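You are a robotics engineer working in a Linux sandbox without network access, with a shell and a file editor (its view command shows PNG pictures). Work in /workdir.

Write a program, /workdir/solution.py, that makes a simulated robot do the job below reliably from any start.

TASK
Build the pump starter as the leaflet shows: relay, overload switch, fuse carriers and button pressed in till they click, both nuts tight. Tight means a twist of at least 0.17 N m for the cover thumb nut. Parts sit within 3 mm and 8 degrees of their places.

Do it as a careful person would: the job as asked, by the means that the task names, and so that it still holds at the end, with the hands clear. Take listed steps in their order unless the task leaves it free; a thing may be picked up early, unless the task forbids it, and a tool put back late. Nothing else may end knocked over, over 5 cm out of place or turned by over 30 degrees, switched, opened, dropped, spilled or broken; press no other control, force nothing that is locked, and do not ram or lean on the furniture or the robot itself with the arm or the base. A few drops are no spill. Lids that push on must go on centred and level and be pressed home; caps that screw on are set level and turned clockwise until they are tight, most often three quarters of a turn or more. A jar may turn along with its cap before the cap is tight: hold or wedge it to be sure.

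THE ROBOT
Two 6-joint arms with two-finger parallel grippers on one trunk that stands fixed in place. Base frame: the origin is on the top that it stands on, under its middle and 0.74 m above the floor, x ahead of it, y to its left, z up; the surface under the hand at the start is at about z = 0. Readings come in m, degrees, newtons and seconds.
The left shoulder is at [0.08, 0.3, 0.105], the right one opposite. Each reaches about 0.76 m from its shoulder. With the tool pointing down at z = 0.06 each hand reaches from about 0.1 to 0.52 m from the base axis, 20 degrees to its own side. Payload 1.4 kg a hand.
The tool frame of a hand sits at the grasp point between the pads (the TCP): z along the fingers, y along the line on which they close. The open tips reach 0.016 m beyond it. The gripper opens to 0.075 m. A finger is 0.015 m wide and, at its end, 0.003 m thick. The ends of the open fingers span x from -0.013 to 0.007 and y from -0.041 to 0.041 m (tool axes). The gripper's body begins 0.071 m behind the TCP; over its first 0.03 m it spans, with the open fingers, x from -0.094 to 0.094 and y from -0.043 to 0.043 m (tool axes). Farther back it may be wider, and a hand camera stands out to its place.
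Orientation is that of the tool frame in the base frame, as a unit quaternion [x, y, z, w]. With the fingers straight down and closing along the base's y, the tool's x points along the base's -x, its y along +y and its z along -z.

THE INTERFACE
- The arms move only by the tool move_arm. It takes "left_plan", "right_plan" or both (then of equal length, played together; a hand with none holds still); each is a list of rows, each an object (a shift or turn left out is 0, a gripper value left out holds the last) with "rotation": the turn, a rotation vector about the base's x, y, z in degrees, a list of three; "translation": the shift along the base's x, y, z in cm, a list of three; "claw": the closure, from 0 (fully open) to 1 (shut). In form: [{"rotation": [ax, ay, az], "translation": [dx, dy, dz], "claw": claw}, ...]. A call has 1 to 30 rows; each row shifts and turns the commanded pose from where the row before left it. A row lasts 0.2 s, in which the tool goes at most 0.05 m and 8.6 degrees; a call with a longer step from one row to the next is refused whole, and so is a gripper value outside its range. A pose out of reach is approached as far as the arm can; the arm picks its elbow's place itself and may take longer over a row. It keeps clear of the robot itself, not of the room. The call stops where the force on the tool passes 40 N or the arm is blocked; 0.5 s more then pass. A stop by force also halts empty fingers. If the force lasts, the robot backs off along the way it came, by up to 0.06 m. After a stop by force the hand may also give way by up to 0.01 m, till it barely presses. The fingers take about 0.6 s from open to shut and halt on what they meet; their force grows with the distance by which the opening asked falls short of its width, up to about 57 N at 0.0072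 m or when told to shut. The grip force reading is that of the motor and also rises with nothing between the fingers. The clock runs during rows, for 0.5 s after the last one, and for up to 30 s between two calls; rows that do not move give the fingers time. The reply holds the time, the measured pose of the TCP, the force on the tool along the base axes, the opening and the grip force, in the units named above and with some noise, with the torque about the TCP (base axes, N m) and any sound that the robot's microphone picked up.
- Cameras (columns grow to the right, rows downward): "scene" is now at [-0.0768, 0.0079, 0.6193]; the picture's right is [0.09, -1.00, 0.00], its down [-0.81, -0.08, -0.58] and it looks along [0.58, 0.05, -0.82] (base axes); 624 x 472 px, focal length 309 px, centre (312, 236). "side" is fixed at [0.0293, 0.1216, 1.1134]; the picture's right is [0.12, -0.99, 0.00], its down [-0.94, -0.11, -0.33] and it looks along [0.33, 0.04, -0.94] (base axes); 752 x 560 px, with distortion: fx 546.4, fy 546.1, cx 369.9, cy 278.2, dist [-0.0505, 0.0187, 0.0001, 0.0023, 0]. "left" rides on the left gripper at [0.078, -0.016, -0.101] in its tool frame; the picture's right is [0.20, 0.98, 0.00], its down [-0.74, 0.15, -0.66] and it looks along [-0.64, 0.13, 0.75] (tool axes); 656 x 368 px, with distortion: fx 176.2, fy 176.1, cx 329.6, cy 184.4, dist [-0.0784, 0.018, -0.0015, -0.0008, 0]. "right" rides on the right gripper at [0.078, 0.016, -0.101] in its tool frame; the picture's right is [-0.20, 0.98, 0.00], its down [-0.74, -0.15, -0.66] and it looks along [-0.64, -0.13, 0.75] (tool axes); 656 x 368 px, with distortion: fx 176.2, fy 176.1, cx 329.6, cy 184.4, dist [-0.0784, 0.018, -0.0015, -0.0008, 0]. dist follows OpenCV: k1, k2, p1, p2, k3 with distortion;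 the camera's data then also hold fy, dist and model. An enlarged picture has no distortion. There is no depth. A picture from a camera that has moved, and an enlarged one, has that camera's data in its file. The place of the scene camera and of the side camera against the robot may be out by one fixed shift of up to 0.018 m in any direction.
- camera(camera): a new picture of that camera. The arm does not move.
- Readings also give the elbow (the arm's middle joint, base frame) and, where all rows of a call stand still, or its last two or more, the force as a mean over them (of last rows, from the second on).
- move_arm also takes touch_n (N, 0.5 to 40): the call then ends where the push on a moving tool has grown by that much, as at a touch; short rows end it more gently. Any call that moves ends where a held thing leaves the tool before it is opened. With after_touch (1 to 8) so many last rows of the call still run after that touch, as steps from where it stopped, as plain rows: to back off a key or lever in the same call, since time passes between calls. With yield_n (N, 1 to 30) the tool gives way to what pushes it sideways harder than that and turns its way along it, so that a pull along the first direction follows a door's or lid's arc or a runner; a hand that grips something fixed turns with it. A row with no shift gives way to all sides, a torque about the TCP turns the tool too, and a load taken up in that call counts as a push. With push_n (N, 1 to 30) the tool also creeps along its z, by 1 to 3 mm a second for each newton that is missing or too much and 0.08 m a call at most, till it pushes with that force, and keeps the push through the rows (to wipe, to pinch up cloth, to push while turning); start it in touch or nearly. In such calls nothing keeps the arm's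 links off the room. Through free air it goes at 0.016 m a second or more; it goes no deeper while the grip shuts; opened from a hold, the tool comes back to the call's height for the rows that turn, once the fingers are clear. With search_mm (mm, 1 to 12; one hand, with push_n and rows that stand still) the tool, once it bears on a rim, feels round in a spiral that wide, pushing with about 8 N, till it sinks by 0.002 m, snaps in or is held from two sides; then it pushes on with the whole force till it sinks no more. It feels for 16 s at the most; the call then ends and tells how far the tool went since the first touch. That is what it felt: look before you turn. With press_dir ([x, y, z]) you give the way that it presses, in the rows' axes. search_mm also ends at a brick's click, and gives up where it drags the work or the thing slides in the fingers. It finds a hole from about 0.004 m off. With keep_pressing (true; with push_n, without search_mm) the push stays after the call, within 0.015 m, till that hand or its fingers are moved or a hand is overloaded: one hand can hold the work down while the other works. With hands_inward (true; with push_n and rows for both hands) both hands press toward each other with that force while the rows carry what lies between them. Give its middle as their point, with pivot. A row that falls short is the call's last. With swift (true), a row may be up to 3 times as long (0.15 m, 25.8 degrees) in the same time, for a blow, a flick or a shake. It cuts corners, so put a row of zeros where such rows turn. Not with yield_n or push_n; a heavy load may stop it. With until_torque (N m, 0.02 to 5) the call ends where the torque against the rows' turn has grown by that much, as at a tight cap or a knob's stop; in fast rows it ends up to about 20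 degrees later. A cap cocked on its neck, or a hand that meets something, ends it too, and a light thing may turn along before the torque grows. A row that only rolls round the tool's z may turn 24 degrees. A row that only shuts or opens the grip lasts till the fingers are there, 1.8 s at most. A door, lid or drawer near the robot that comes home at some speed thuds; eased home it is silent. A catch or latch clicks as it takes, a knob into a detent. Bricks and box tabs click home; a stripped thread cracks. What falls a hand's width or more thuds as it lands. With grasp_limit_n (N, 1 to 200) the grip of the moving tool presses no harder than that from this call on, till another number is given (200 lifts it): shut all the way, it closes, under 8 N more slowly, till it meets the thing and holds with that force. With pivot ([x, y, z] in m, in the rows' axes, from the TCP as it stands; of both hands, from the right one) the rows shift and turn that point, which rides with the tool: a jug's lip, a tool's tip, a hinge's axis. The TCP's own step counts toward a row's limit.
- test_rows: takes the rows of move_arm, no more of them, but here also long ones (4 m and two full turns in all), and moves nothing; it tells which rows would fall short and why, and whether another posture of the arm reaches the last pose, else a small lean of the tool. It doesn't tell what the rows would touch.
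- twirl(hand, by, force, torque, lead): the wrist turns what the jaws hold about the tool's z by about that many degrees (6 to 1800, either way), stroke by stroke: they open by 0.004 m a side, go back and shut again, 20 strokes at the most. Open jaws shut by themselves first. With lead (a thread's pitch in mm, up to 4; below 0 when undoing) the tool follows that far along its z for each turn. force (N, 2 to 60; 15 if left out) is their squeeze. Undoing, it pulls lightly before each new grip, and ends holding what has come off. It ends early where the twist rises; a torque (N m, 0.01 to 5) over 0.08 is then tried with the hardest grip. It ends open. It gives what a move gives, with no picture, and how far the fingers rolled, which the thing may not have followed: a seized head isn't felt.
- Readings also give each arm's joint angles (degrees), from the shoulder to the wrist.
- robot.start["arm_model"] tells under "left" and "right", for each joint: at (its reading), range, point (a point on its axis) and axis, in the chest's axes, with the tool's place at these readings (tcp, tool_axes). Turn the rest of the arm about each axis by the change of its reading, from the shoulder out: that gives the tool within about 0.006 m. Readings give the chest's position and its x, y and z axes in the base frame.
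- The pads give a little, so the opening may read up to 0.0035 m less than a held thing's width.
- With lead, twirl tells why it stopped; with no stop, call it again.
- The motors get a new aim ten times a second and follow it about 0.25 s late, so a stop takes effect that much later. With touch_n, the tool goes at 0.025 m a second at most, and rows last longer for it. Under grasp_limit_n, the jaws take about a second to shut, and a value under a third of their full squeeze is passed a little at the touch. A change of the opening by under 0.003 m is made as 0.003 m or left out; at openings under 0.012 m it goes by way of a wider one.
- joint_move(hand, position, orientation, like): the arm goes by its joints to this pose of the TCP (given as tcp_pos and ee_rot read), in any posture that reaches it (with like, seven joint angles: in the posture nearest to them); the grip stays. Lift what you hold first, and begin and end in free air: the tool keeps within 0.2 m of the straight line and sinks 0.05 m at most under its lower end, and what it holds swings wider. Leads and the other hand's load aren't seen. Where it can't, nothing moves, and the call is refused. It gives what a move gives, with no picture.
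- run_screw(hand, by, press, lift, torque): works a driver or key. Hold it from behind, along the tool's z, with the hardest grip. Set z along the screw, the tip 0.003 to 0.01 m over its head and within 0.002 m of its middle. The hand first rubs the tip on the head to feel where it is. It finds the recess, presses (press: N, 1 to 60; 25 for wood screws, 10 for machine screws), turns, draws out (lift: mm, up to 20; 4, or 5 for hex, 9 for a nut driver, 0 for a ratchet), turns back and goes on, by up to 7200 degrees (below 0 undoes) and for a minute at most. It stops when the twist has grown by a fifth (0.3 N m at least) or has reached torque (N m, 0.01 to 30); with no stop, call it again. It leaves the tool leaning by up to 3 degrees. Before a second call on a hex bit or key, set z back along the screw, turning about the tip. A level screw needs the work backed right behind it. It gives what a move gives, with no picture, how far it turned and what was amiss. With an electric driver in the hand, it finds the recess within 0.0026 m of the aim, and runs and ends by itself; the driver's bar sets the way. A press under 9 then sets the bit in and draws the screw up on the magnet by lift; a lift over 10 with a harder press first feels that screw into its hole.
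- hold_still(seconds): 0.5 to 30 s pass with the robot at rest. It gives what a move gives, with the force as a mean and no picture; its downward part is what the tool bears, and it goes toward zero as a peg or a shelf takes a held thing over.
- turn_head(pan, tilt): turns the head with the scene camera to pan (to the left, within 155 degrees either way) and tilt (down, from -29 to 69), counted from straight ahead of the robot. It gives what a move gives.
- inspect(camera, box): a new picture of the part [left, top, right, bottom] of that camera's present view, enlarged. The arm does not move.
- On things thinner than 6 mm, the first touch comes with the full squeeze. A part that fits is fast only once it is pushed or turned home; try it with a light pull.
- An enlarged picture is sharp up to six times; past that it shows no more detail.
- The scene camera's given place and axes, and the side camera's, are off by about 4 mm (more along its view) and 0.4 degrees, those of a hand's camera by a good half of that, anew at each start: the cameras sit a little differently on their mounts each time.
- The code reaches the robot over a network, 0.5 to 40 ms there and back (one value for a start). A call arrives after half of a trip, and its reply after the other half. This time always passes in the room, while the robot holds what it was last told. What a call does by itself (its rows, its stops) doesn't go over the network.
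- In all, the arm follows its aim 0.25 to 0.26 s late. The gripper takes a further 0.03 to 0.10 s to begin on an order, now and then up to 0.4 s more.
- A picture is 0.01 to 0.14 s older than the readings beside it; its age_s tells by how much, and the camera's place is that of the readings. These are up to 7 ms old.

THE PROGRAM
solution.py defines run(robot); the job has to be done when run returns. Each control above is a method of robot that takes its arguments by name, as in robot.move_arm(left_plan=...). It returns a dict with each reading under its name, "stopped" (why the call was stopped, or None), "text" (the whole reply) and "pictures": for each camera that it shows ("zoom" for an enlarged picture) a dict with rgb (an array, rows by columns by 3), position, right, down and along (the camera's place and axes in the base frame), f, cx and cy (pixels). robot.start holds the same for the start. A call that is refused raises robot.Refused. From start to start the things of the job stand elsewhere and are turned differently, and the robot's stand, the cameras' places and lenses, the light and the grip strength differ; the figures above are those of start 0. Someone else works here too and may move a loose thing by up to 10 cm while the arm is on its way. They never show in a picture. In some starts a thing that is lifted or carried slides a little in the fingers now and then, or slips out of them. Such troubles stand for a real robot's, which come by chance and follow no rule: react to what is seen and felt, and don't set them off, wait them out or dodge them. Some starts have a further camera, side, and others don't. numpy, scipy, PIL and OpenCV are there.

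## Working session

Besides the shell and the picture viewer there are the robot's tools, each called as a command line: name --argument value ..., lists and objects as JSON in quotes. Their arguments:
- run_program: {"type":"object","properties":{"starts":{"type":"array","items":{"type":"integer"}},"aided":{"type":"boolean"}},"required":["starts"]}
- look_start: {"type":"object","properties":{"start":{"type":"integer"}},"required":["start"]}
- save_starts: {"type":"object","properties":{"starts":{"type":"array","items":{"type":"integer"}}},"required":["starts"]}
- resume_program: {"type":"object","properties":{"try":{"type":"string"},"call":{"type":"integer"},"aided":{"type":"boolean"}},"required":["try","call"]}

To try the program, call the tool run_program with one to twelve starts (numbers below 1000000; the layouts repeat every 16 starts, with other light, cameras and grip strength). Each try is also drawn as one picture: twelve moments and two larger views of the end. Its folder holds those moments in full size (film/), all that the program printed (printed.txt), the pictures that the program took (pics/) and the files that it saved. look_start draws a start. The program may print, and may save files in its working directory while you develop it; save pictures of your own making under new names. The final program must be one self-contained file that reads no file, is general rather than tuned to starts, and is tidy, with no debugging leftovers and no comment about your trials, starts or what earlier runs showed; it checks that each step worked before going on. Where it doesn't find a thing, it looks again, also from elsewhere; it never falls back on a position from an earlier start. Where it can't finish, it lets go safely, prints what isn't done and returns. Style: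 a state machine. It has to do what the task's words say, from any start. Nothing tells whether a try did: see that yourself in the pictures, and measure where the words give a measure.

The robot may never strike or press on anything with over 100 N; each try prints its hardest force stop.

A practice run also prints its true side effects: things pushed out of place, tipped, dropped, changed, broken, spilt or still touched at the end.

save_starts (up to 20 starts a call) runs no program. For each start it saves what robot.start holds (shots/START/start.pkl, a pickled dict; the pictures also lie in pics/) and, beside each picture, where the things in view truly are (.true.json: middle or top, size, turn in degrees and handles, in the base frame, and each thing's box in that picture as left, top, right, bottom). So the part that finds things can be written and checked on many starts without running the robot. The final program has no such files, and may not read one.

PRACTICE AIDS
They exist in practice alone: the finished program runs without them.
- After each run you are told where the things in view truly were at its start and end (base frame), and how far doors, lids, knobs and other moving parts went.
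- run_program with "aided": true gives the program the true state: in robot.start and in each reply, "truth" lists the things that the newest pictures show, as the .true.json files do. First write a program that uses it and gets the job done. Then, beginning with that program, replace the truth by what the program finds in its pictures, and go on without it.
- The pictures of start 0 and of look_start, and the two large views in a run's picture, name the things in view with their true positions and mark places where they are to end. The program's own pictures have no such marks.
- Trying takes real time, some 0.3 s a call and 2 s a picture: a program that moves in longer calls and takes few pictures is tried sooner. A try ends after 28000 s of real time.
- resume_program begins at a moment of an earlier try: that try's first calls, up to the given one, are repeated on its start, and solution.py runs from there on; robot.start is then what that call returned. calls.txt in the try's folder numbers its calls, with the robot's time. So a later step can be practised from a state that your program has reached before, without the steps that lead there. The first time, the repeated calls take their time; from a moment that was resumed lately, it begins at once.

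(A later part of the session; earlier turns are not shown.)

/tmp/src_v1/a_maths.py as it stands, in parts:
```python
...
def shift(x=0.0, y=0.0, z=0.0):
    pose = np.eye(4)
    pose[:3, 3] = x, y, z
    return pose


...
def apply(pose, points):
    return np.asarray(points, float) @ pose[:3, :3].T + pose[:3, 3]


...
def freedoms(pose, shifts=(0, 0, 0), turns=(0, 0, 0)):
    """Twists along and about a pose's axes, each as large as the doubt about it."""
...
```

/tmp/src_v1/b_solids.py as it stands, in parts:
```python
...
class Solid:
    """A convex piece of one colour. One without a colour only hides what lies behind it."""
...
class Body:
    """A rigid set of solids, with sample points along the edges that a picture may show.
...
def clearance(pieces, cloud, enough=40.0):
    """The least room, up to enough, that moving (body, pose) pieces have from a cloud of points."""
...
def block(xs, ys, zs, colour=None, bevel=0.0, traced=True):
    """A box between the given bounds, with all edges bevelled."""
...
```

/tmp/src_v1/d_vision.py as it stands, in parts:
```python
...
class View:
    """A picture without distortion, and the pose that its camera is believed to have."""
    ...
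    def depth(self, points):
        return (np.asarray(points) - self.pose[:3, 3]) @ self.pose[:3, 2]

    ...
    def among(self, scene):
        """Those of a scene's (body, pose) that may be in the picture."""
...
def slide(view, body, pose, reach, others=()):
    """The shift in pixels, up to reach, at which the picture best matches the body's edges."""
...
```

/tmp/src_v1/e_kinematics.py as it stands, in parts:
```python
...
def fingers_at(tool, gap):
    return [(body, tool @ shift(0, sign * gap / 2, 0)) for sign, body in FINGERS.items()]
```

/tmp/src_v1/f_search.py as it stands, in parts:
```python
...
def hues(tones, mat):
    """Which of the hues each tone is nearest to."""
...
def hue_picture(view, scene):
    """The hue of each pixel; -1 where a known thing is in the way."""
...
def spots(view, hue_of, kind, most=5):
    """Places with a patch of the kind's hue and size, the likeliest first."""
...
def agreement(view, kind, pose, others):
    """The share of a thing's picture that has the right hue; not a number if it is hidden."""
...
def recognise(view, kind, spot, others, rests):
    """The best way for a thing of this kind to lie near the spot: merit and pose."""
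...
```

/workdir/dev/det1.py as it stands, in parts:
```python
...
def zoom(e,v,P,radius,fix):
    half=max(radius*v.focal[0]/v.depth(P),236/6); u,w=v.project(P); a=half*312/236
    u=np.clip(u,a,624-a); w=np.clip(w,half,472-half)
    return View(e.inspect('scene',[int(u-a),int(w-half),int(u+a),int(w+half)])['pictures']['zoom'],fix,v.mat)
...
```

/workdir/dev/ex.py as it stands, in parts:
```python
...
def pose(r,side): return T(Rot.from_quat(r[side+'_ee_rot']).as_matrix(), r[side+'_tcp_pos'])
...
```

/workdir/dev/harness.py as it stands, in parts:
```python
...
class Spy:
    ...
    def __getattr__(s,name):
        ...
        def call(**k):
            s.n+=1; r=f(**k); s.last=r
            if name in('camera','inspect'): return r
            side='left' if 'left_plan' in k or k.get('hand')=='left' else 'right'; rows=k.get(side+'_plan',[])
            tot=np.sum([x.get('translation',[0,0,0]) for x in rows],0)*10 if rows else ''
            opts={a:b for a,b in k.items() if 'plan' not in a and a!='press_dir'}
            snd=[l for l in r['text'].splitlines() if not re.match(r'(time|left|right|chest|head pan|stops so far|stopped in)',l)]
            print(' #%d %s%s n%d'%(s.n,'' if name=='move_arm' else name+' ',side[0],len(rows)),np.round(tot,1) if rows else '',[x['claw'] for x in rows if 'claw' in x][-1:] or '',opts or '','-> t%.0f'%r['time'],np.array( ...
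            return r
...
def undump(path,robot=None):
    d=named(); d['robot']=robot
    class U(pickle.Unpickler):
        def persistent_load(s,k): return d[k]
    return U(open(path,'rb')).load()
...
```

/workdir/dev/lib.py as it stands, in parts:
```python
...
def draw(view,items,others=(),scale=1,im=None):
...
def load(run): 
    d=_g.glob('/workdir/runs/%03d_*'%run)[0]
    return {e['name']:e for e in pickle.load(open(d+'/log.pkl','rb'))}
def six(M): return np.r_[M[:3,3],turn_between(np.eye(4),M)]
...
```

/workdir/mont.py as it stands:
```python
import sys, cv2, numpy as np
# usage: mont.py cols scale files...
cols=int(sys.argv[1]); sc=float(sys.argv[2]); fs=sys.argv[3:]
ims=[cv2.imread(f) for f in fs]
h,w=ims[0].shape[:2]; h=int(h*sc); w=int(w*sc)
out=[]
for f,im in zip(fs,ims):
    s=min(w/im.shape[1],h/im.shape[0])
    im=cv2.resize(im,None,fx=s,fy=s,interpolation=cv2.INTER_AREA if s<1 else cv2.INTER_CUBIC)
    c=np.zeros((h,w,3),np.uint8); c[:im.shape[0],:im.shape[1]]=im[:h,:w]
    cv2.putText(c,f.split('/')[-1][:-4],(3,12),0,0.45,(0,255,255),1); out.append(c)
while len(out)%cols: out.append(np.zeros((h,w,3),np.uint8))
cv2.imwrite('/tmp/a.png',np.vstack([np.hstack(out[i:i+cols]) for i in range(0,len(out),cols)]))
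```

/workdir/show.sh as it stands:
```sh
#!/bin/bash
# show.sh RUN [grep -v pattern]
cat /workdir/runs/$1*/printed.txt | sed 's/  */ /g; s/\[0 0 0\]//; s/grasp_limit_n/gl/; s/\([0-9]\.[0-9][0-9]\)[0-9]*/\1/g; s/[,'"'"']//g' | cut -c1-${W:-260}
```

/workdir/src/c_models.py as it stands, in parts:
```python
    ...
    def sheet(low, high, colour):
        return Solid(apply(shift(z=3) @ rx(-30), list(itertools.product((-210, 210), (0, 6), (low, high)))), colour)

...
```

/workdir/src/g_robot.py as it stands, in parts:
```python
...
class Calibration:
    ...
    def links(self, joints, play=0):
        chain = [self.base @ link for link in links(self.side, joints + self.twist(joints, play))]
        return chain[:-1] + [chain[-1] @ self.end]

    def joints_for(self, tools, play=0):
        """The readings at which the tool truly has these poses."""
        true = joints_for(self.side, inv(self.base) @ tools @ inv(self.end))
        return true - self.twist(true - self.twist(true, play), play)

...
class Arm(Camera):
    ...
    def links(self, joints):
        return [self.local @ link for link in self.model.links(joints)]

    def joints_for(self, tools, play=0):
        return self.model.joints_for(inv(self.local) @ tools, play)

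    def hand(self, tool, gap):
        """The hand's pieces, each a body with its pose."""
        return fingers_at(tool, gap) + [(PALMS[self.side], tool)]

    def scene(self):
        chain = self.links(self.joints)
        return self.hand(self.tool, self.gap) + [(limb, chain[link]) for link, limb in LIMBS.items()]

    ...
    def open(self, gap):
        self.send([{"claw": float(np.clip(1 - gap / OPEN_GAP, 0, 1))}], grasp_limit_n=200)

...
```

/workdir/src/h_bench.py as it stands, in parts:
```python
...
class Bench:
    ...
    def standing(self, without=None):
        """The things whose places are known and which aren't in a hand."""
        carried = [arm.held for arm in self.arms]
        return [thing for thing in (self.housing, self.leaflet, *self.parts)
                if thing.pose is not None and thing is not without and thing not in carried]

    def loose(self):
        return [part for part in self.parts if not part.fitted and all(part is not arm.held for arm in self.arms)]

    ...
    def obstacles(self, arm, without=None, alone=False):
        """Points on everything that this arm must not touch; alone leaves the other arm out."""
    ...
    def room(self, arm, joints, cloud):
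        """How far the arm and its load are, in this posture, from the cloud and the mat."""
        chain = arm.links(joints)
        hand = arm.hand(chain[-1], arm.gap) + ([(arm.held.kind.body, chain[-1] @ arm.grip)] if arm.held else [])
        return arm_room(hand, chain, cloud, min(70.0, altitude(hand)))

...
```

View /tmp/a.png

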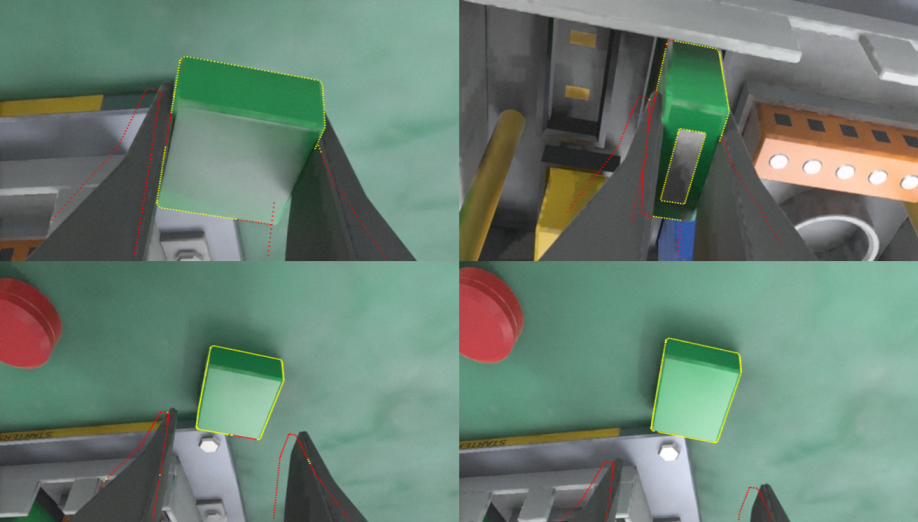

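```bash
cd /workdir; W=150 ./show.sh 030_start5 | head -32 | cut -c1-120; sed -n 1,50p runs/030_start5/calls.txt | tr '\n' ';'; ls runs/030_start5/pics | head -70 | grep png | tr '\n' ' '
```

```text
[3] 8s SURVEY terminal block 
 #4 l n28 [-539.3 203. 72.7] -> t6 [-139. 499.7 181.1] F [1.2 -2.0 -1.3] T [0.0 -0.01 0.02] g75.0/0 
 #5 r n29 [-538.8 -203.1 64.3] -> t13 [-140.7 -498.9 183.4] F [3.2 3.2 -3.6] T [-0.01 0.0 0.02] g75.0/0 
[24] 111s CALIBRATE terminal block 
 #26 l n23 [ 372.9 -321.5 -38.1] -> t41 [231.4 178.1 144.1] F [1.1 -0.2 1.4] T [-0.02 -0.01 0.07] g75.0/0 
 fit 0028_1_hous 0.81 [ -1.33 -11.94 -0.64 0.54 -0.81 -2.67] 1898
 #29 l n20 [253.8 139.5 64.9] -> t47 [484.7 317.7 207.5] F [-2.2 -1.5 -1.1] T [0.06 -0.03 0.0] g75.0/0 
 fit 0030_2_hous 0.84 [-0.7 -5.1 -6.81 -1.02 -0.16 0.4 ] 2392
 #31 l n6 [-132.6 -44.7 -29.7] -> t50 [354.5 273. 180.7] F [2.8 1.6 1.7] T [0.0 0.01 -0.02] g75.0/0 
 fit 0032_3_hous 0.81 [ 0.26 -3.11 2.94 -0.36 0.43 -0.28] 2103
 #33 l n30 [ -28.8 -125.7 100.4] -> t58 [324.3 148.3 280.2] F [1.2 -4.9 5.1] T [0.05 0.03 0.04] g75.0/0 
 #34 l n4 [ 25.9 -38.3 -102.7] -> t59 [349.8 110.9 176.9] F [-0.6 1.6 -1.1] T [-0.02 0.01 0.05] g75.0/0 
 fit 0035_4_hous 0.87 [ 3.16 1.95 2.23 1.13 -0.76 0.36] 2013
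 #36 l n5 [-2.6 69.7 10. ] -> t62 [346.6 179.7 186.6] F [0.9 -2.9 2.2] T [0.03 0.03 0.02] g75.0/0 
 fit 0037_5_hous 0.80 [ 0.72 -0.03 1.27 -0.15 -0.23 0.02] 1894
 #38 l n11 [ 50. 144.8 -32.9] -> t66 [397.5 322.4 155.1] F [-2.2 -0.8 -2.0] T [0.0 0.02 0.0] g75.0/0 
 fit 0039_6_hous 0.80 [-3.55 2.3 -1.71 0.04 0.09 -0.06] 1651
 #41 l n29 [-537.5 177.9 26.9] -> t73 [-139.8 502.4 180. ] F [1.1 -0.6 -2.1] T [0.05 -0.01 -0.05] g75.0/0 
 #42 r n30 [591.5 294.7 22.6] -> t80 [ 449.8 -207. 205. ] F [-2.8 0.1 0.0] T [-0.07 0.05 -0.1] g75.0/0 
 #43 r n12 [-227.8 315.8 12.5] -> t83 [221.5 112.4 218.2] F [0.1 -0.6 0.3] T [-0.02 0.05 0.03] g75.0/0 
 fit 0044_7_hous 0.88 [-25.38 -9.29 -1.56 1.11 0.56 4.31] 2117
 #45 r n14 [ 71.1 -69.2 -52. ] -> t88 [294.2 40.6 163.9] F [-1.2 -4.3 -2.1] T [0.09 0.04 -0.08] g75.0/0 
 fit 0046_8_hous 0.89 [-0.29 -6.61 -1.64 -0.74 -0.77 -0.06] 1883
 #47 r n25 [ -3.5 31.8 -22. ] -> t95 [290.2 72.9 142.4] F [-1.2 -0.1 -1.0] T [-0.02 -0.08 0.01] g75.0/0 
 fit 0048_9_hous 0.88 [-5.26 -5.4 -1.02 -0.38 0.13 0.02] 2149
 #49 r n8 [-30.9 102.9 93.4] -> t98 [257.9 176. 236.2] F [1.1 2.7 1.2] T [-0.08 0.04 0.16] g75.0/0 
 fit 0050_0_hous 0.87 [ 2.19 0.86 0.79 -0. -0.56 -0.47] 1982
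 #51 r n12 [ 62. -119.9 -1.3] -> t102 [320.5 56.2 235.9] F [-1.3 -0.6 -3.1] T [-0.04 -0.07 -0.15] g75.0/0 
 fit 0052_1_hous 0.87 [-0.64 -3.25 0.06 -0.01 -0.2 0.32] 2146
 #53 r n18 [ 19.1 54.3 -21. ] -> t107 [340.7 109.9 214.2] F [0.5 3.0 2.2] T [0.02 0.12 0.02] g75.0/0 
 fit 0054_2_hous 0.88 [-0.6 0.21 1.28 0. 0.15 0.27] 1974
[54] 243s CHOOSE terminal block 
1 0.1 s camera;2 0.1 s camera;3 0.1 s camera;4 6.3 s move_arm;5 12.7 s move_arm;6 12.7 s camera;7 12.9 s inspect;8 16.5 s camera;9 17.2 s camera;10 17.3 s inspect;11 18.4 s inspect;12 19.5 s inspect;13 21.0 s inspect;14 22.1 s inspect;15 23.2 s inspect;16 24.1 s inspect;17 25.2 s inspect;18 26.9 s inspect;19 27.1 s inspect;20 27.4 s inspect;21 28.0 s inspect;22 28.5 s inspect;23 29.3 s inspect;24 29.4 s inspect;25 35.3 s inspect;26 40.9 s move_arm;27 40.9 s inspect;28 40.9 s inspect;29 46.9 s move_arm;30 46.9 s inspect;31 49.9 s move_arm;32 50.0 s inspect;33 57.7 s move_arm;34 59.0 s move_arm;35 59.0 s inspect;36 61.6 s move_arm;37 61.6 s inspect;38 65.6 s move_arm;39 65.7 s inspect;40 66.7 s inspect;41 73.3 s move_arm;42 80.1 s move_arm;43 83.0 s move_arm;44 83.1 s inspect;45 87.7 s move_arm;46 87.7 s inspect;47 94.6 s move_arm;48 94.6 s inspect;49 97.8 s move_arm;50 97.9 s inspect;000_left.png 000_right.png 000_scene.png 000_side.png 001_scene.png 002_left.png 003_right.png 008_scene.png 009_zoom.png 010_scene.png 011_scene.png 012_zoom.png 013_zoom.png 014_zoom.png 015_zoom.png 016_zoom.png 017_zoom.png 019_zoom.png 020_zoom.png 021_zoom.png 022_zoom.png 023_zoom.png 024_zoom.png 025_zoom.png 027_zoom.png 028_zoom.png 029_zoom.png 033_zoom.png 034_zoom.png 037_zoom.png 039_zoom.png 043_zoom.png 045_zoom.png 048_zoom.png 049_zoom.png 
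```

```bash
cd /workdir/runs/030_start5/pics; ls | wc -l; ls | grep -c json; python ../../../mont.py 3 0.5 025_zoom.png 027_zoom.png 028_zoom.png 029_zoom.png 049_zoom.png 002_left.png; cat 028_zoom.json | tr -d ' \n' | cut -c1-600
```

```text
342
171
{"position":[-0.0817,0.022,0.6169],"right":[0.2705,-0.9627,0.0],"down":[-0.8016,-0.2252,-0.5538],"along":[0.5332,0.1498,-0.8326],"f":1484.1,"cx":120.0,"cy":386.0,"age_s":0.09}
```

View /tmp/a.png

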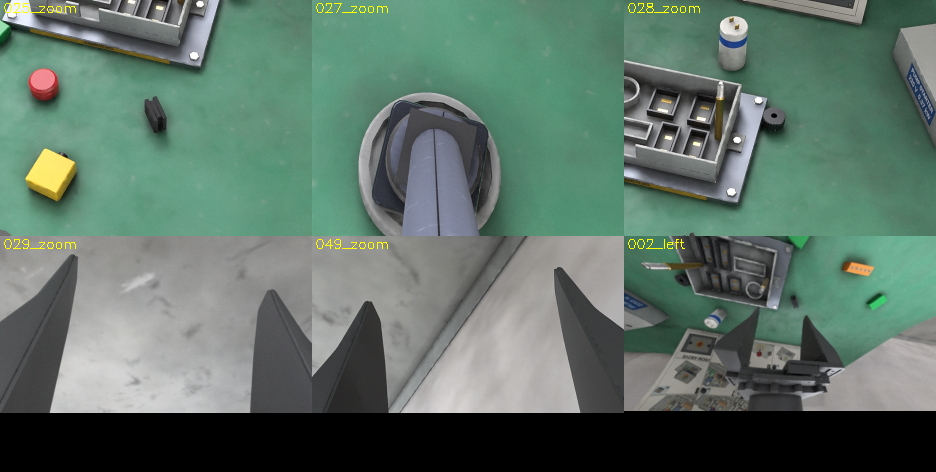

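```bash
cd /workdir; export OMP_NUM_THREADS=1; cat > dev/t5.py <<'E'
from harness import *
BACKDROP = Body([block((-900, 900), (-900, 900), (200, 210), (150, 150, 150))], spacing=100, relief=0.0)
def mount(view,gap=75):
    fingers = Body([Solid(apply(pose, solid.points), solid.colour) for body, pose in fingers_at(np.eye(4), gap) for solid in body.solids])
    tool=np.eye(4); behind=[(BACKDROP,tool)]
    scale=view.focal[0]/view.depth(tool[:3,3])
    pixels,sc=slide(view,fingers,tool,int(9*scale),behind)
    start=shift(*view.pose[:3,:2]@pixels/scale)@tool
    found=fit([view],fingers,start,freedoms(view.pose,(3,3,3),(0.2,0.2,0.2)),behind,(int(3*scale),8,4,3))
    return found,sc,fingers,behind
ims=[]
for run,names in (('030_start5',{'left':['029','034'],'right':['049']}),('030_start0',None),('030_start2',None)):
    job,_=undump(sorted(glob.glob('/workdir/runs/%s/st/*.pkl'%run))[3])
    for f in sorted(glob.glob('/workdir/runs/%s/pics/0[0-6]*zoom.json'%run)):
        J=json.load(open(f)); J['rgb']=cv2.imread(f[:-4]+'png')[...,::-1]
        if J['rgb'].shape[1]!=656 or not 480<J['f']<800 or not -80<J['cy']<330: continue
        for arm in job.bench.arms:
            v=View(J,np.zeros(3)); v.pose=arm.given_mount; fo,sc,fi,be=mount(v)
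            if fo.score>.4: print(run,f[-13:-10],arm.side,'f%.0f slide %.2f fit %.2f n%d'%(J['f'],sc,fo.score,fo.count),six(fo.pose),'was',six(arm.given_mount@inv(arm.mount))[:3])
for i in range(16):
    s=pickle.load(open(f'/workdir/shots/{i}/start.pkl','rb')); out=''
    for side in SIGN:
        p=s['pictures'][side]; v=View(p); k=3.4
        rd=shift(*np.array(s[side+'_tcp_pos'])*1000); rd[:3,:3]=Rotation.from_quat(s[side+'_ee_rot']).as_matrix()
        big=View(dict(p,rgb=cv2.resize(v.rgb,None,fx=k,fy=k,interpolation=cv2.INTER_CUBIC),f=p['f']*k,fy=p['fy']*k,cx=p['cx']*k,cy=p['cy']*k,dist=None),np.zeros(3)); big.pose=inv(rd)@big.pose
        fo,sc,fi,be=mount(big); out+=' %.2f %.2f %s'%(sc,fo.score,six(fo.pose)[:3])
    print(i,out)
E
python dev/t5.py
```

```text
030_start5 029 left f726 slide 0.67 fit 0.83 n201 [ 3.24  3.13 -1.38  0.09  0.26  0.02] was [ 0.  0. -0.]
030_start5 033 left f726 slide 0.53 fit 0.66 n201 [ 3.14  3.12 -1.32  0.04  0.27 -0.06] was [ 0.  0. -0.]
030_start5 049 right f726 slide 0.76 fit 0.91 n205 [-4.67  0.26  0.46  0.04  0.41 -0.26] was [-4.67  0.25  0.45]
030_start0 028 left f721 slide 0.84 fit 0.85 n207 [-0.31  0.19  0.57  0.13  0.35 -0.02] was [-0.41  0.21  0.73]
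030_start0 046 right f726 slide 0.94 fit 0.88 n208 [ 2.44 -2.53  1.09  0.    0.3  -0.11] was [ 2.34 -2.55  1.26]
030_start2 027 left f721 slide 0.83 fit 0.89 n207 [ 1.96 -1.25 -0.48  0.05  0.49  0.  ] was [ 1.97 -1.24 -0.49]
030_start2 047 right f726 slide 0.81 fit 0.79 n206 [-0.25 -0.37  0.13  0.15  0.42 -0.23] was [-0.25 -0.38  0.12]
0  0.73 0.60 [-0.34  0.28  0.1 ] 0.40 0.32 [ 2.25 -2.51  0.91]
1  0.56 0.49 [-0.99  1.87  1.48] 0.23 0.29 [ 2.56  2.2  -2.03]
2  0.64 0.60 [ 1.82 -1.1  -0.49] 0.59 0.47 [-0.31 -0.4  -0.06]
3  0.93 0.74 [0.24 0.02 1.58] 0.52 0.53 [ 2.42 -0.48 -1.49]
4  0.50 0.58 [ 3.22 -0.29 -1.37] 0.38 0.32 [-1.61 -0.85  1.1 ]
5  0.56 0.51 [ 3.22  3.44 -1.82] 0.29 0.38 [-5.    0.02  0.74]
6  0.57 0.47 [ 1.26  3.83 -0.86] 0.40 0.33 [ 0.52 -1.18 -1.56]
7  0.42 0.53 [-3.52  0.39  4.32] 0.45 0.35 [-2.12  2.07  1.28]
8  0.51 0.62 [ 2.96  1.99 -3.24] 0.54 0.41 [-0.25 -1.35 -1.76]
9  0.59 0.50 [ 0.1  -0.92  2.02] 0.30 0.44 [-4.67  0.28  3.91]
10  0.82 0.69 [ 0.71 -1.09 -0.55] 0.51 0.51 [-2.18  0.76  3.82]
11  0.56 0.44 [ 1.79 -0.1  -0.81] 0.43 0.32 [ 1.55 -1.06 -1.21]
12  0.74 0.69 [-1.72  0.3   2.99] 0.56 0.43 [0.31 0.58 2.08]
13  0.69 0.58 [-0.84  1.88  0.01] 0.52 0.40 [-0.46  0.04 -0.8 ]
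14  0.76 0.57 [1.02 0.42 1.46] 0.31 0.43 [ 1.83  3.48 -2.82]
15  0.61 0.64 [0.08 2.54 2.46] 0.51 0.44 [0.4  2.88 2.25]
```

```bash
cd /workdir; export OMP_NUM_THREADS=1; cat > dev/t6.py <<'E'
from harness import *
job,_=undump(sorted(glob.glob('/workdir/runs/030_start5/st/0343*.pkl'))[-1]); b=job.bench; arm=job.arm
print(six(b.housing.pose),[(p.kind.name[:4],p.known,six(p.pose)[:3].round()) for p in b.loose()])
arm.gap=job.transfer.width+16
for h in (0,10,20,32,45,55):
    tool=shift(z=h)@job.part.pose@job.transfer.grasp; j=arm.joints_for(tool); ch=arm.links(j); hand=arm.hand(tool,arm.gap)
    print(h,j.round(),b.room(arm,j,b.obstacles(arm)),{t.kind.name:round(float(clearance(hand+[(LIMBS[2], ch[2]), (LIMBS[3], ch[3])],apply(t.pose,t.kind.cloud),20)),1) for t in b.standing()if clearance(hand,apply(t.pose,t.kind.cloud),20)<20})
print(six(tool))
E
python dev/t6.py
```

```text
[381.96 183.03   0.     0.     0.   -90.  ] [('fuse', True, array([294., 296.,   5.])), ('capa', True, array([501., 130.,  28.])), ('grom', True, array([418., 326.,  11.])), ('grom', True, array([247., 107.,  12.])), ('cove', True, array([ 512., -126.,   23.])), ('thum', True, array([ 242., -106.,    9.])), ('thum', True, array([423.,  66.,   9.])), ('butt', True, array([252., 220.,   8.]))]
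0 [-18. -41. 162.  20.  64. -32.] 3.0064813851831502 {'housing': 18.3, 'fuse carrier': 7.9}
10 [-18. -42. 160.  23.  64. -32.] 7.900022442122302 {'fuse carrier': 7.9}
20 [-18. -43. 158.  26.  64. -32.] 8.848872017361622 {'fuse carrier': 8.8}
32 [-18. -44. 156.  30.  64. -32.] 7.753070388251473 {'fuse carrier': 16.5}
45 [-18. -44. 153.  33.  64. -32.] 4.528048743019468 {}
55 [-18. -44. 151.  35.  64. -32.] -10.569952759938994 {}
[282.11 300.38  72.9   23.82 134.27  -9.62]
```

```bash
cd /workdir; W=230 ./show.sh 030_start2 | awk '/THREAD/{f=1} f' | sed 's/stopped in//' | awk 'NR<32 || (NR>150 && NR<215)' | grep -v ' n1 ' | cut -c1-175
```

```text
[508] 1545s THREAD thumb nut [ 1.17 1.93 11.92 0.34 -0.27 -0.37]
 #509 r n3 [ 0.7 -0.8 -5.9] -> t825 [368.6 -50. 104.2] F [1.8 0.9 1.0] T [-0.09 0.23 0.0] g22.4/46 
[510] 1549s TIGHTEN thumb nut [2.13 2.69 6. ]
 #511 r n22 [4.1 2.9 2.5] -> t831 [372.5 -50.9 108.6] F [-9.8 -5.5 -4.0] T [0.03 -0.07 -0.09] g32.5/0 
 fit 0512_8_lid 0.93 [-1.64 -1.72 0.13 0.15 0.07 -0.07] 448
 fit 0513_9_thumb 0.73 [-2.94 -0.35 -1.48 0.48 1.4 0. ] 
 #517 r n30 [-6.5 2.1 -4.3] {until_torque: 0.3} -> t841 [367.3 -48.5 106.7] F [-7.8 -3.7 -0.2] T [-0.1 -0.16 0.14] g22.2/45 
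 #518 r n14 [ 1.3 4.6 -0.3] {until_torque: 0.3} -> t845 [367.7 -44.8 107.1] F [3.0 2.3 3.7] T [-0.1 0.19 0.08] g22.2/45 
[519] 1588s TIGHTEN thumb nut [-0.81 2.36 4.05]
 #520 r n30 [-1.6 -5.1 1.2] -> t852 [367.6 -48.6 102. ] F [-2.1 -1.7 -1.9] T [-0.02 -0.04 -0.09] g32.3/0 
 #521 r n14 [ 4. 1.1 -1.4] -> t856 [371.3 -47.9 102.4] F [-6.8 -6.1 -2.8] T [0.01 -0.04 -0.03] g32.3/0 
 #525 r n30 [-6. 0.9 -0.4] {until_torque: 0.3} -> t864 [365.7 -49. 103.8] F [2.2 1.8 2.3] T [0.05 -0.1 0.13] g22.6/45 
 #526 r n14 [ 1.1 4.7 -0.2] {until_torque: 0.3} -> t868 [367. -43.9 104.1] F [8.4 7.3 5.8] T [-0.24 0.02 0.14] g22.6/45 
[527] 1623s TIGHTEN thumb nut [-0.81 2.36 3.58]
 #528 r n30 [ 0.3 -4.2 4. ] -> t875 [370.4 -49.8 104. ] F [-6.8 -5.7 -3.5] T [0.0 -0.05 -0.1] g32.7/0 
 #529 r n14 [ 4. 1.1 -1.5] -> t879 [374.4 -49.2 103.4] F [-9.0 -6.0 -4.4] T [-0.03 -0.13 -0.13] g32.7/0 
 #533 r n30 [-7.9 3.3 0.6] {until_torque: 0.3} -> t888 [367.3 -48.8 104.7] F [-7.5 -6.0 0.2] T [0.08 -0.11 -0.04] g22.4/45 
 #534 r n14 [1.5 4.8 0.1] {until_torque: 0.3} -> t892 [367.6 -43.9 105.1] F [-0.8 -0.2 -0.2] T [0.47 -0.25 0.03] g22.4/44 
[639] 2032s GRIP thumb nut 
 #640 r n2 [ -1.8 -2.5 -33.1] -> t1180 [ 288.1 -391.4 42.6] F [1.0 -0.5 3.2] T [0.09 0.08 0.05] g40.3/0 
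 #641 r n4 [ 0.2 1.9 -23.9] -> t1182 [ 287.3 -390. 19.7] F [0.3 -0.7 1.4] T [0.06 0.04 0.06] g40.3/0 
 #643 r n4 [ 0.9 -0.1 34.8] -> t1184 [ 287.1 -389.6 49.1] F [-0.2 -0.1 -2.3] T [-0.01 -0.07 0.02] g22.8/45 
 fit 0644_5_thumb 0.78 [ 1.81 -0.31 0.7 -0.03 -2.3 0.01] 
 fit 0644_6_thumb 0.77 [ 1.16 -0.31 0.06 -0.03 -1.99 0.01] 
[644] 2039s CHOOSE thumb nut 
[644] 2040s PRESENT thumb nut right cost 8 final True tilt 9
 #645 r n12 [ 79.2 207.7 100. ] -> t1188 [ 365.9 -184.4 153.4] F [-7.0 -2.9 -4.2] T [0.07 -0.09 -0.01] g22.6/44 
 fit 0646_7_lid 0.90 [0.41 1.99 1.31 0.1 0.17 0.64] 603
 fit 0647_8_thumb 0.93 [-1.47 -0.24 0.73 -0.18 2.15 -0.05] 
 fit 0647_9_thumb 0.94 [-1.08 -0.24 1.21 -0.19 1.93 -0.05] 
 #648 r n2 [ -0.3 5.1 -27.1] -> t1190 [ 365.6 -178.5 123.9] F [3.9 0.7 2.5] T [-0.05 0.05 -0.04] g22.6/44 
[651] 2050s AIM thumb nut [ 0.2 -0.17 23.66 -0.09 -0.24 0. ]
 fit 0652_0_lid 0.89 [-0.81 -0.47 -0. 0.02 0.02 -0.07] 490
 fit 0653_1_thumb 0.92 [-0.01 -0.24 0.03 -0.15 -0.03 -0.06] 
 fit 0653_2_thumb 0.92 [-0.01 -0.24 0.03 -0.15 -0.03 -0.06] 
[653] 2053s INSERT thumb nut 
 #654 r n4 [ 0.1 -0.4 -5.9] -> t1194 [ 366.8 -181.4 118.8] F [-0.2 0.3 1.5] T [0.04 0.04 0.01] g22.6/44 
 #655 r n2 [-1.7 -1.7 -1.1] -> t1195 [ 365.8 -182.7 115.1] F [-4.3 0.3 -0.8] T [-0.01 -0.08 -0.04] g22.6/44 
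 #656 r n4 [0.6 3. 4.5] -> t1196 [ 366.1 -181.1 118.7] F [-4.5 -2.2 -3.4] T [0.03 -0.04 0.01] g22.6/43 
 #657 r n10 [ 0.4 -1.9 -11.7] -> t1199 [ 367.5 -180.9 107. ] F [1.1 0.0 1.0] T [0.01 0.01 0.0] g22.6/44 
[657] 2059s THREAD thumb nut [ 1.72 -0.02 8.61 -0.03 -0.63 -0.05]
 #658 r n2 [-0. 0.1 -3. ] -> t1200 [ 367.6 -181. 104.6] F [1.2 1.6 0.8] T [-0.03 0.05 0.02] g22.6/44 
[659] 2061s TIGHTEN thumb nut [ 1.79 -0.01 6. ]
 #660 r n24 [5.4 0.2 0.4] -> t1206 [ 371.6 -182. 104.8] F [5.7 2.1 1.1] T [-0.07 0.03 -0.07] g32.7/0 
 fit 0661_3_lid 0.94 [ 0.13 -1.24 0.25 0. -0.23 -0.07] 262
 fit 0662_4_thumb 0.76 [-1.24 2.29 -0.99 1.34 -0.06 -0. ] 
 #665 r n30 [-6.8 2.2 -3. ] {until_torque: 0.3} -> t1216 [ 366.4 -179.5 104. ] F [-0.9 0.4 1.5] T [-0.17 -0.22 0.06] g22.4/45 
 #666 r n16 [ 3.1 5.2 -0.5] {until_torque: 0.3} -> t1220 [ 367.9 -175.3 104.1] F [0.8 0.7 2.1] T [-0.07 0.01 0.08] g22.4/44 
[667] 2082s TIGHTEN thumb nut [0.56 2.28 4.51]
 #668 r n30 [-1.6 -3.5 1.4] -> t1227 [ 367. -180.2 100.6] F [0.6 0.1 -0.3] T [-0.02 -0.03 -0.07] g32.5/0 
 #669 r n16 [ 5.1 0. -1.4] -> t1231 [ 371.1 -179.2 99.6] F [-0.6 -0.3 -1.2] T [0.04 -0.02 -0.04] g32.5/0 
 #672 r n30 [-7.1 2.2 -3.2] {until_torque: 0.3} -> t1243 [ 367.2 -179.9 103.8] F [4.2 4.6 2.4] T [-0.36 -0.19 0.11] g22.4/45 
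 #673 r n16 [ 3.1 5.2 -0.4] {until_torque: 0.3} -> t1247 [ 368. -176.2 103.7] F [0.7 0.8 2.6] T [-0.19 0.18 0.07] g22.4/45 
[674] 2104s TIGHTEN thumb nut [0.56 2.28 4.01]
 #675 r n30 [-1.4 -2.7 3.6] -> t1254 [ 368.3 -179.2 102.8] F [0.7 -0.1 0.3] T [-0.02 0.0 -0.06] g32.5/0 
 #676 r n16 [ 4.9 -0. -1.6] -> t1258 [ 372.3 -178. 100.8] F [-2.3 -1.8 0.7] T [0.0 0.06 -0.02] g32.5/0 
 #680 r n30 [-7.9 0.8 0.1] {until_torque: 0.3} -> t1271 [ 366.3 -179.4 104.5] F [5.0 2.2 3.0] T [-0.01 -0.09 0.07] g22.2/45 
 #681 r n16 [ 2.9 5.4 -0.5] {until_torque: 0.3} -> t1275 [ 367.7 -174.9 104.4] F [-1.9 -1.3 0.0] T [0.03 -0.05 0.07] g22.2/44 
[682] 2133s TIGHTEN thumb nut [0.56 2.28 3.51]
 #683 r n30 [-1.5 -3.9 -0.2] -> t1282 [ 366.4 -178.2 101.8] F [-3.3 -2.0 -2.2] T [0.04 0.08 -0.04] g32.3/0 
 #684 r n16 [ 4.9 -0. -1.5] -> t1286 [ 371.9 -177.6 101. ] F [-1.8 0.3 -0.7] T [-0.05 -0.03 -0.09] g32.3/0 
 fit 0685_5_lid 0.94 [-0.94 -0.46 -0.23 0.11 0.06 -0.2 ] 277
 fit 0686_6_thumb 0.69 [-0.34 -1.17 0.8 1.07 -0.07 0. ] 
 #689 r n30 [-7.6 2.8 1.8] {until_torque: 0.3} -> t1298 [ 364.5 -180.2 103. ] F [-0.1 2.0 0.2] T [-0.13 -0.16 0.11] g22.2/45 
 #690 r n16 [ 3.4 5.3 -0.2] {until_torque: 0.3} -> t1301 [ 366.9 -174.2 103.4] F [4.2 4.0 0.7] T [-0.23 -0.1 -0.04] g22.2/45 
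```

```bash
cd /workdir; W=260 ./show.sh 030_start2 | awk '/THREAD/{f=1} f' | grep -E 'TIGHTEN|stopped|fit.*thumb|CHECK' | sed 's/stopped in//; s/TIGHTEN thumb nut//; s/{until_torque: 0.3}//' | cut -c1-150 | tail -42
```

```text
[621] 1992s  [-0.12 1.27 -0.82]
 fit 0624_9_thumb 0.65 [ 0.04 0.71 -0.04 0.06 1.37 0. ] 
 #628 r n30 [-7.5 1.1 1.2]  -> t1160 [373.5 -50.4 100.2] F [2.7 2.0 1.0] T [0.1 -0.1 -0.16] g22.4/45  row 3 (right hand): the torque grew by the amoun
[629] 2004s  [-0.08 1.98 -0.87]
 fit 0632_1_thumb 0.65 [-0.36 -0.72 -0.27 -0.14 1.24 0. ] 
[632] 2007s CHECK thumb nut 
 fit 0635_3_thumb 0.57 [ 0.85 -0.59 0.95 0.12 0.8 0. ] 
 fit 0639_4_thumb 0.77 [ 0.1 0.02 0.27 -0.02 -1.43 -0.01] 
 fit 0644_5_thumb 0.78 [ 1.81 -0.31 0.7 -0.03 -2.3 0.01] 
 fit 0644_6_thumb 0.77 [ 1.16 -0.31 0.06 -0.03 -1.99 0.01] 
 fit 0647_8_thumb 0.93 [-1.47 -0.24 0.73 -0.18 2.15 -0.05] 
 fit 0647_9_thumb 0.94 [-1.08 -0.24 1.21 -0.19 1.93 -0.05] 
 fit 0653_1_thumb 0.92 [-0.01 -0.24 0.03 -0.15 -0.03 -0.06] 
 fit 0653_2_thumb 0.92 [-0.01 -0.24 0.03 -0.15 -0.03 -0.06] 
[659] 2061s  [ 1.79 -0.01 6. ]
 fit 0662_4_thumb 0.76 [-1.24 2.29 -0.99 1.34 -0.06 -0. ] 
[667] 2082s  [0.56 2.28 4.51]
[674] 2104s  [0.56 2.28 4.01]
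[682] 2133s  [0.56 2.28 3.51]
 fit 0686_6_thumb 0.69 [-0.34 -1.17 0.8 1.07 -0.07 0. ] 
[691] 2165s  [0.22 1.11 3.81]
[699] 2192s  [0.22 1.11 3.31]
[706] 2220s  [0.22 1.11 2.81]
 fit 0710_8_thumb 0.69 [ 0.13 0.96 -0.55 0.9 -0.12 -0. ] 
[716] 2244s  [0.35 2.07 1.76]
[723] 2265s  [0.35 2.07 1.26]
[731] 2286s  [0.35 2.07 0.76]
 fit 0735_0_thumb 0.68 [-0.08 -0.39 0.17 1.38 0.04 0. ] 
[740] 2318s  [0.27 1.68 0.43]
[747] 2343s  [ 0.27 1.68 -0.07]
[754] 2366s  [ 0.27 1.68 -0.56]
 fit 0758_2_thumb 0.69 [ 0.27 0.01 -0.38 1.3 -0.08 0. ] 
 #761 r n30 [-8.1 2.6 2.1]  -> t1516 [ 370.1 -182.7 97. ] F [0.4 0.2 -0.5] T [0.23 -0.01 -0.03] g22.2/45  row 11 (right hand): the torque grew by the 
[762] 2386s  [ 0.54 1.7 -1.04]
 fit 0765_4_thumb 0.71 [-0.54 0.22 0.11 1.3 -0.12 0. ] 
 #771 r n30 [-6.6 4.4 3.3]  -> t1525 [ 371.4 -181.7 97.4] F [-1.2 -0.2 -0.1] T [0.03 -0.01 -0.04] g22.2/43  row 3 (right hand): the torque grew by the
[772] 2396s  [-0. 1.92 -0.95]
 fit 0775_6_thumb 0.71 [ 0.17 -0.27 0.29 1.39 -0.33 0. ] 
[775] 2398s CHECK thumb nut 
 fit 0778_8_thumb 0.55 [ 0.16 -0.7 0.83 0.88 -0.32 0. ] 
 #799 r n30 [ 0. 0. -90.] {touch_n: 16} -> t1551 [ 367.1 -115.8 114. ] F [-0.8 0.4 -0.5] T [-0.23 0.06 0.01] g26.8/45  row 11 (right hand): the force 
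[800] 2442s CHECK button 
```

```bash
cd /workdir/runs/030_start5; sed -n '297,326p' calls.txt | awk '{printf "%s:%s ",$1,$4}'; ls pics | grep png | tail -62 | head -40 | tr '\n' ' '
```

```text
297:inspect 298:camera 299:inspect 300:inspect 301:move_arm 302:camera 303:inspect 304:inspect 305:inspect 306:turn_head 307:camera 308:camera 309:inspect 310:inspect 311:turn_head 312:camera 313:camera 314:inspect 315:inspect 316:inspect 317:inspect 318:turn_head 319:camera 320:camera 321:inspect 322:turn_head 323:camera 324:camera 325:inspect 326:inspect 285_zoom.png 290_zoom.png 294_left.png 295_zoom.png 302_zoom.png 304_zoom.png 305_zoom.png 308_zoom.png 309_zoom.png 319_zoom.png 320_zoom.png 323_left.png 324_zoom.png 330_zoom.png 335_zoom.png 336_left.png 337_zoom.png 338_zoom.png 340_scene.png 341_zoom.png 342_zoom.png 343_zoom.png 345_scene.png 346_scene.png 347_zoom.png 348_zoom.png 350_scene.png 351_scene.png 352_zoom.png 353_zoom.png 354_zoom.png 355_zoom.png 357_scene.png 358_scene.png 359_zoom.png 361_scene.png 362_scene.png 363_zoom.png 364_zoom.png 365_zoom.png 
```

```bash
cd /workdir/runs/030_start5/pics; python ../../../mont.py 3 0.5 340_scene.png 341_zoom.png 342_zoom.png 343_zoom.png 347_zoom.png 337_zoom.png
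```

```text
(no output)
```

View /tmp/a.png

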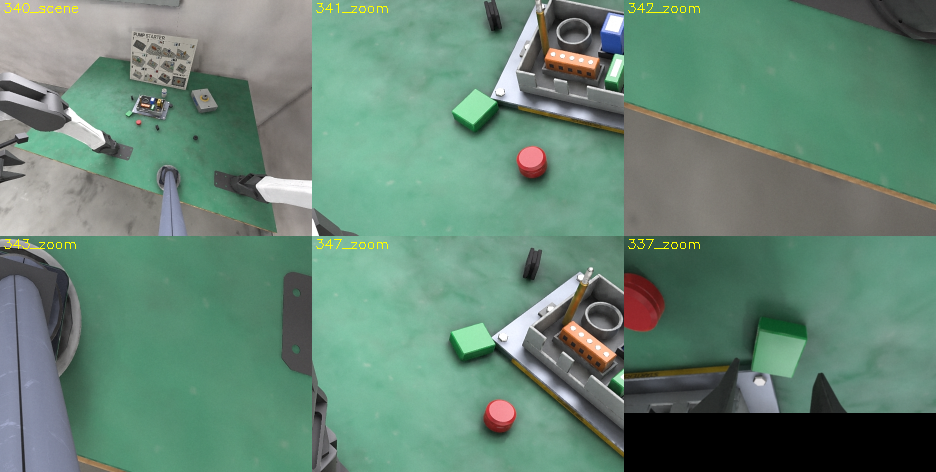

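```bash
cd /workdir; export OMP_NUM_THREADS=1; cat > dev/t7.py <<'E'
from harness import *
def pic(run,name):
    f='/workdir/runs/%s/pics/%s'%(run,name); J=json.load(open(f+'.json')); J['rgb']=cv2.imread(f+'.png')[...,::-1]; return J
if __name__=='__main__':
  job,_=undump(sorted(glob.glob('/workdir/runs/030_start5/st/0300*.pkl'))[-1]); b=job.bench; part=[p for p in b.loose() if p.kind is FUSE][0]
  for a in b.arms: a.joints=PARKED; a.tool=a.links(PARKED)[-1]
  ims=[]
  for raw,zoom in (('340_scene','341_zoom'),('346_scene','347_zoom')):
    v=View(pic('030_start5',raw)); v.pose=b.head.correction@v.given; z=View(pic('030_start5',zoom),b.head.mat); z.pose=b.head.correction@z.given
    print('mat',v.mat,b.head.mat); S=spots(v,hue_picture(v,b.scene()),FUSE); print(S,six(part.pose)[:3])
    o=z.among(b.scene(part)); m,p=recognise(z,FUSE,S[0],o,FUSE.rests[1:2]); print(m,six(p),agreement(z,FUSE,p,o))
    ims.append(draw(z,[(FUSE.body,p)],o)); h=hues(z.tones,z.mat); ims.append(cv2.applyColorMap((h*40).astype(np.uint8),cv2.COLORMAP_JET))
  sheet(ims,4,sc=0.42)
E
python dev/t7.py
```

```text
mat [ 4.86 -0.28 -0.02] [ 4.87 -0.28 -0.02]
[[ 282.   300.     9.1]
 [ -39.  -216.     9.1]
 [  18.  -117.     9.1]] [293.65 293.16   7.  ]
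0.44964233833660777 [295.41 296.94   7.28 -54.88  77.34  54.88] 0.3276374442793462
mat [ 4.83 -0.28 -0.01] [ 4.87 -0.28 -0.02]
[[ 282.   291.     9.1]
 [  15.  -111.     9.1]] [293.65 293.16   7.  ]
0.47267949825761585 [298.61 299.58   7.59 -54.61  77.47  54.61] 0.33088774761555395
```

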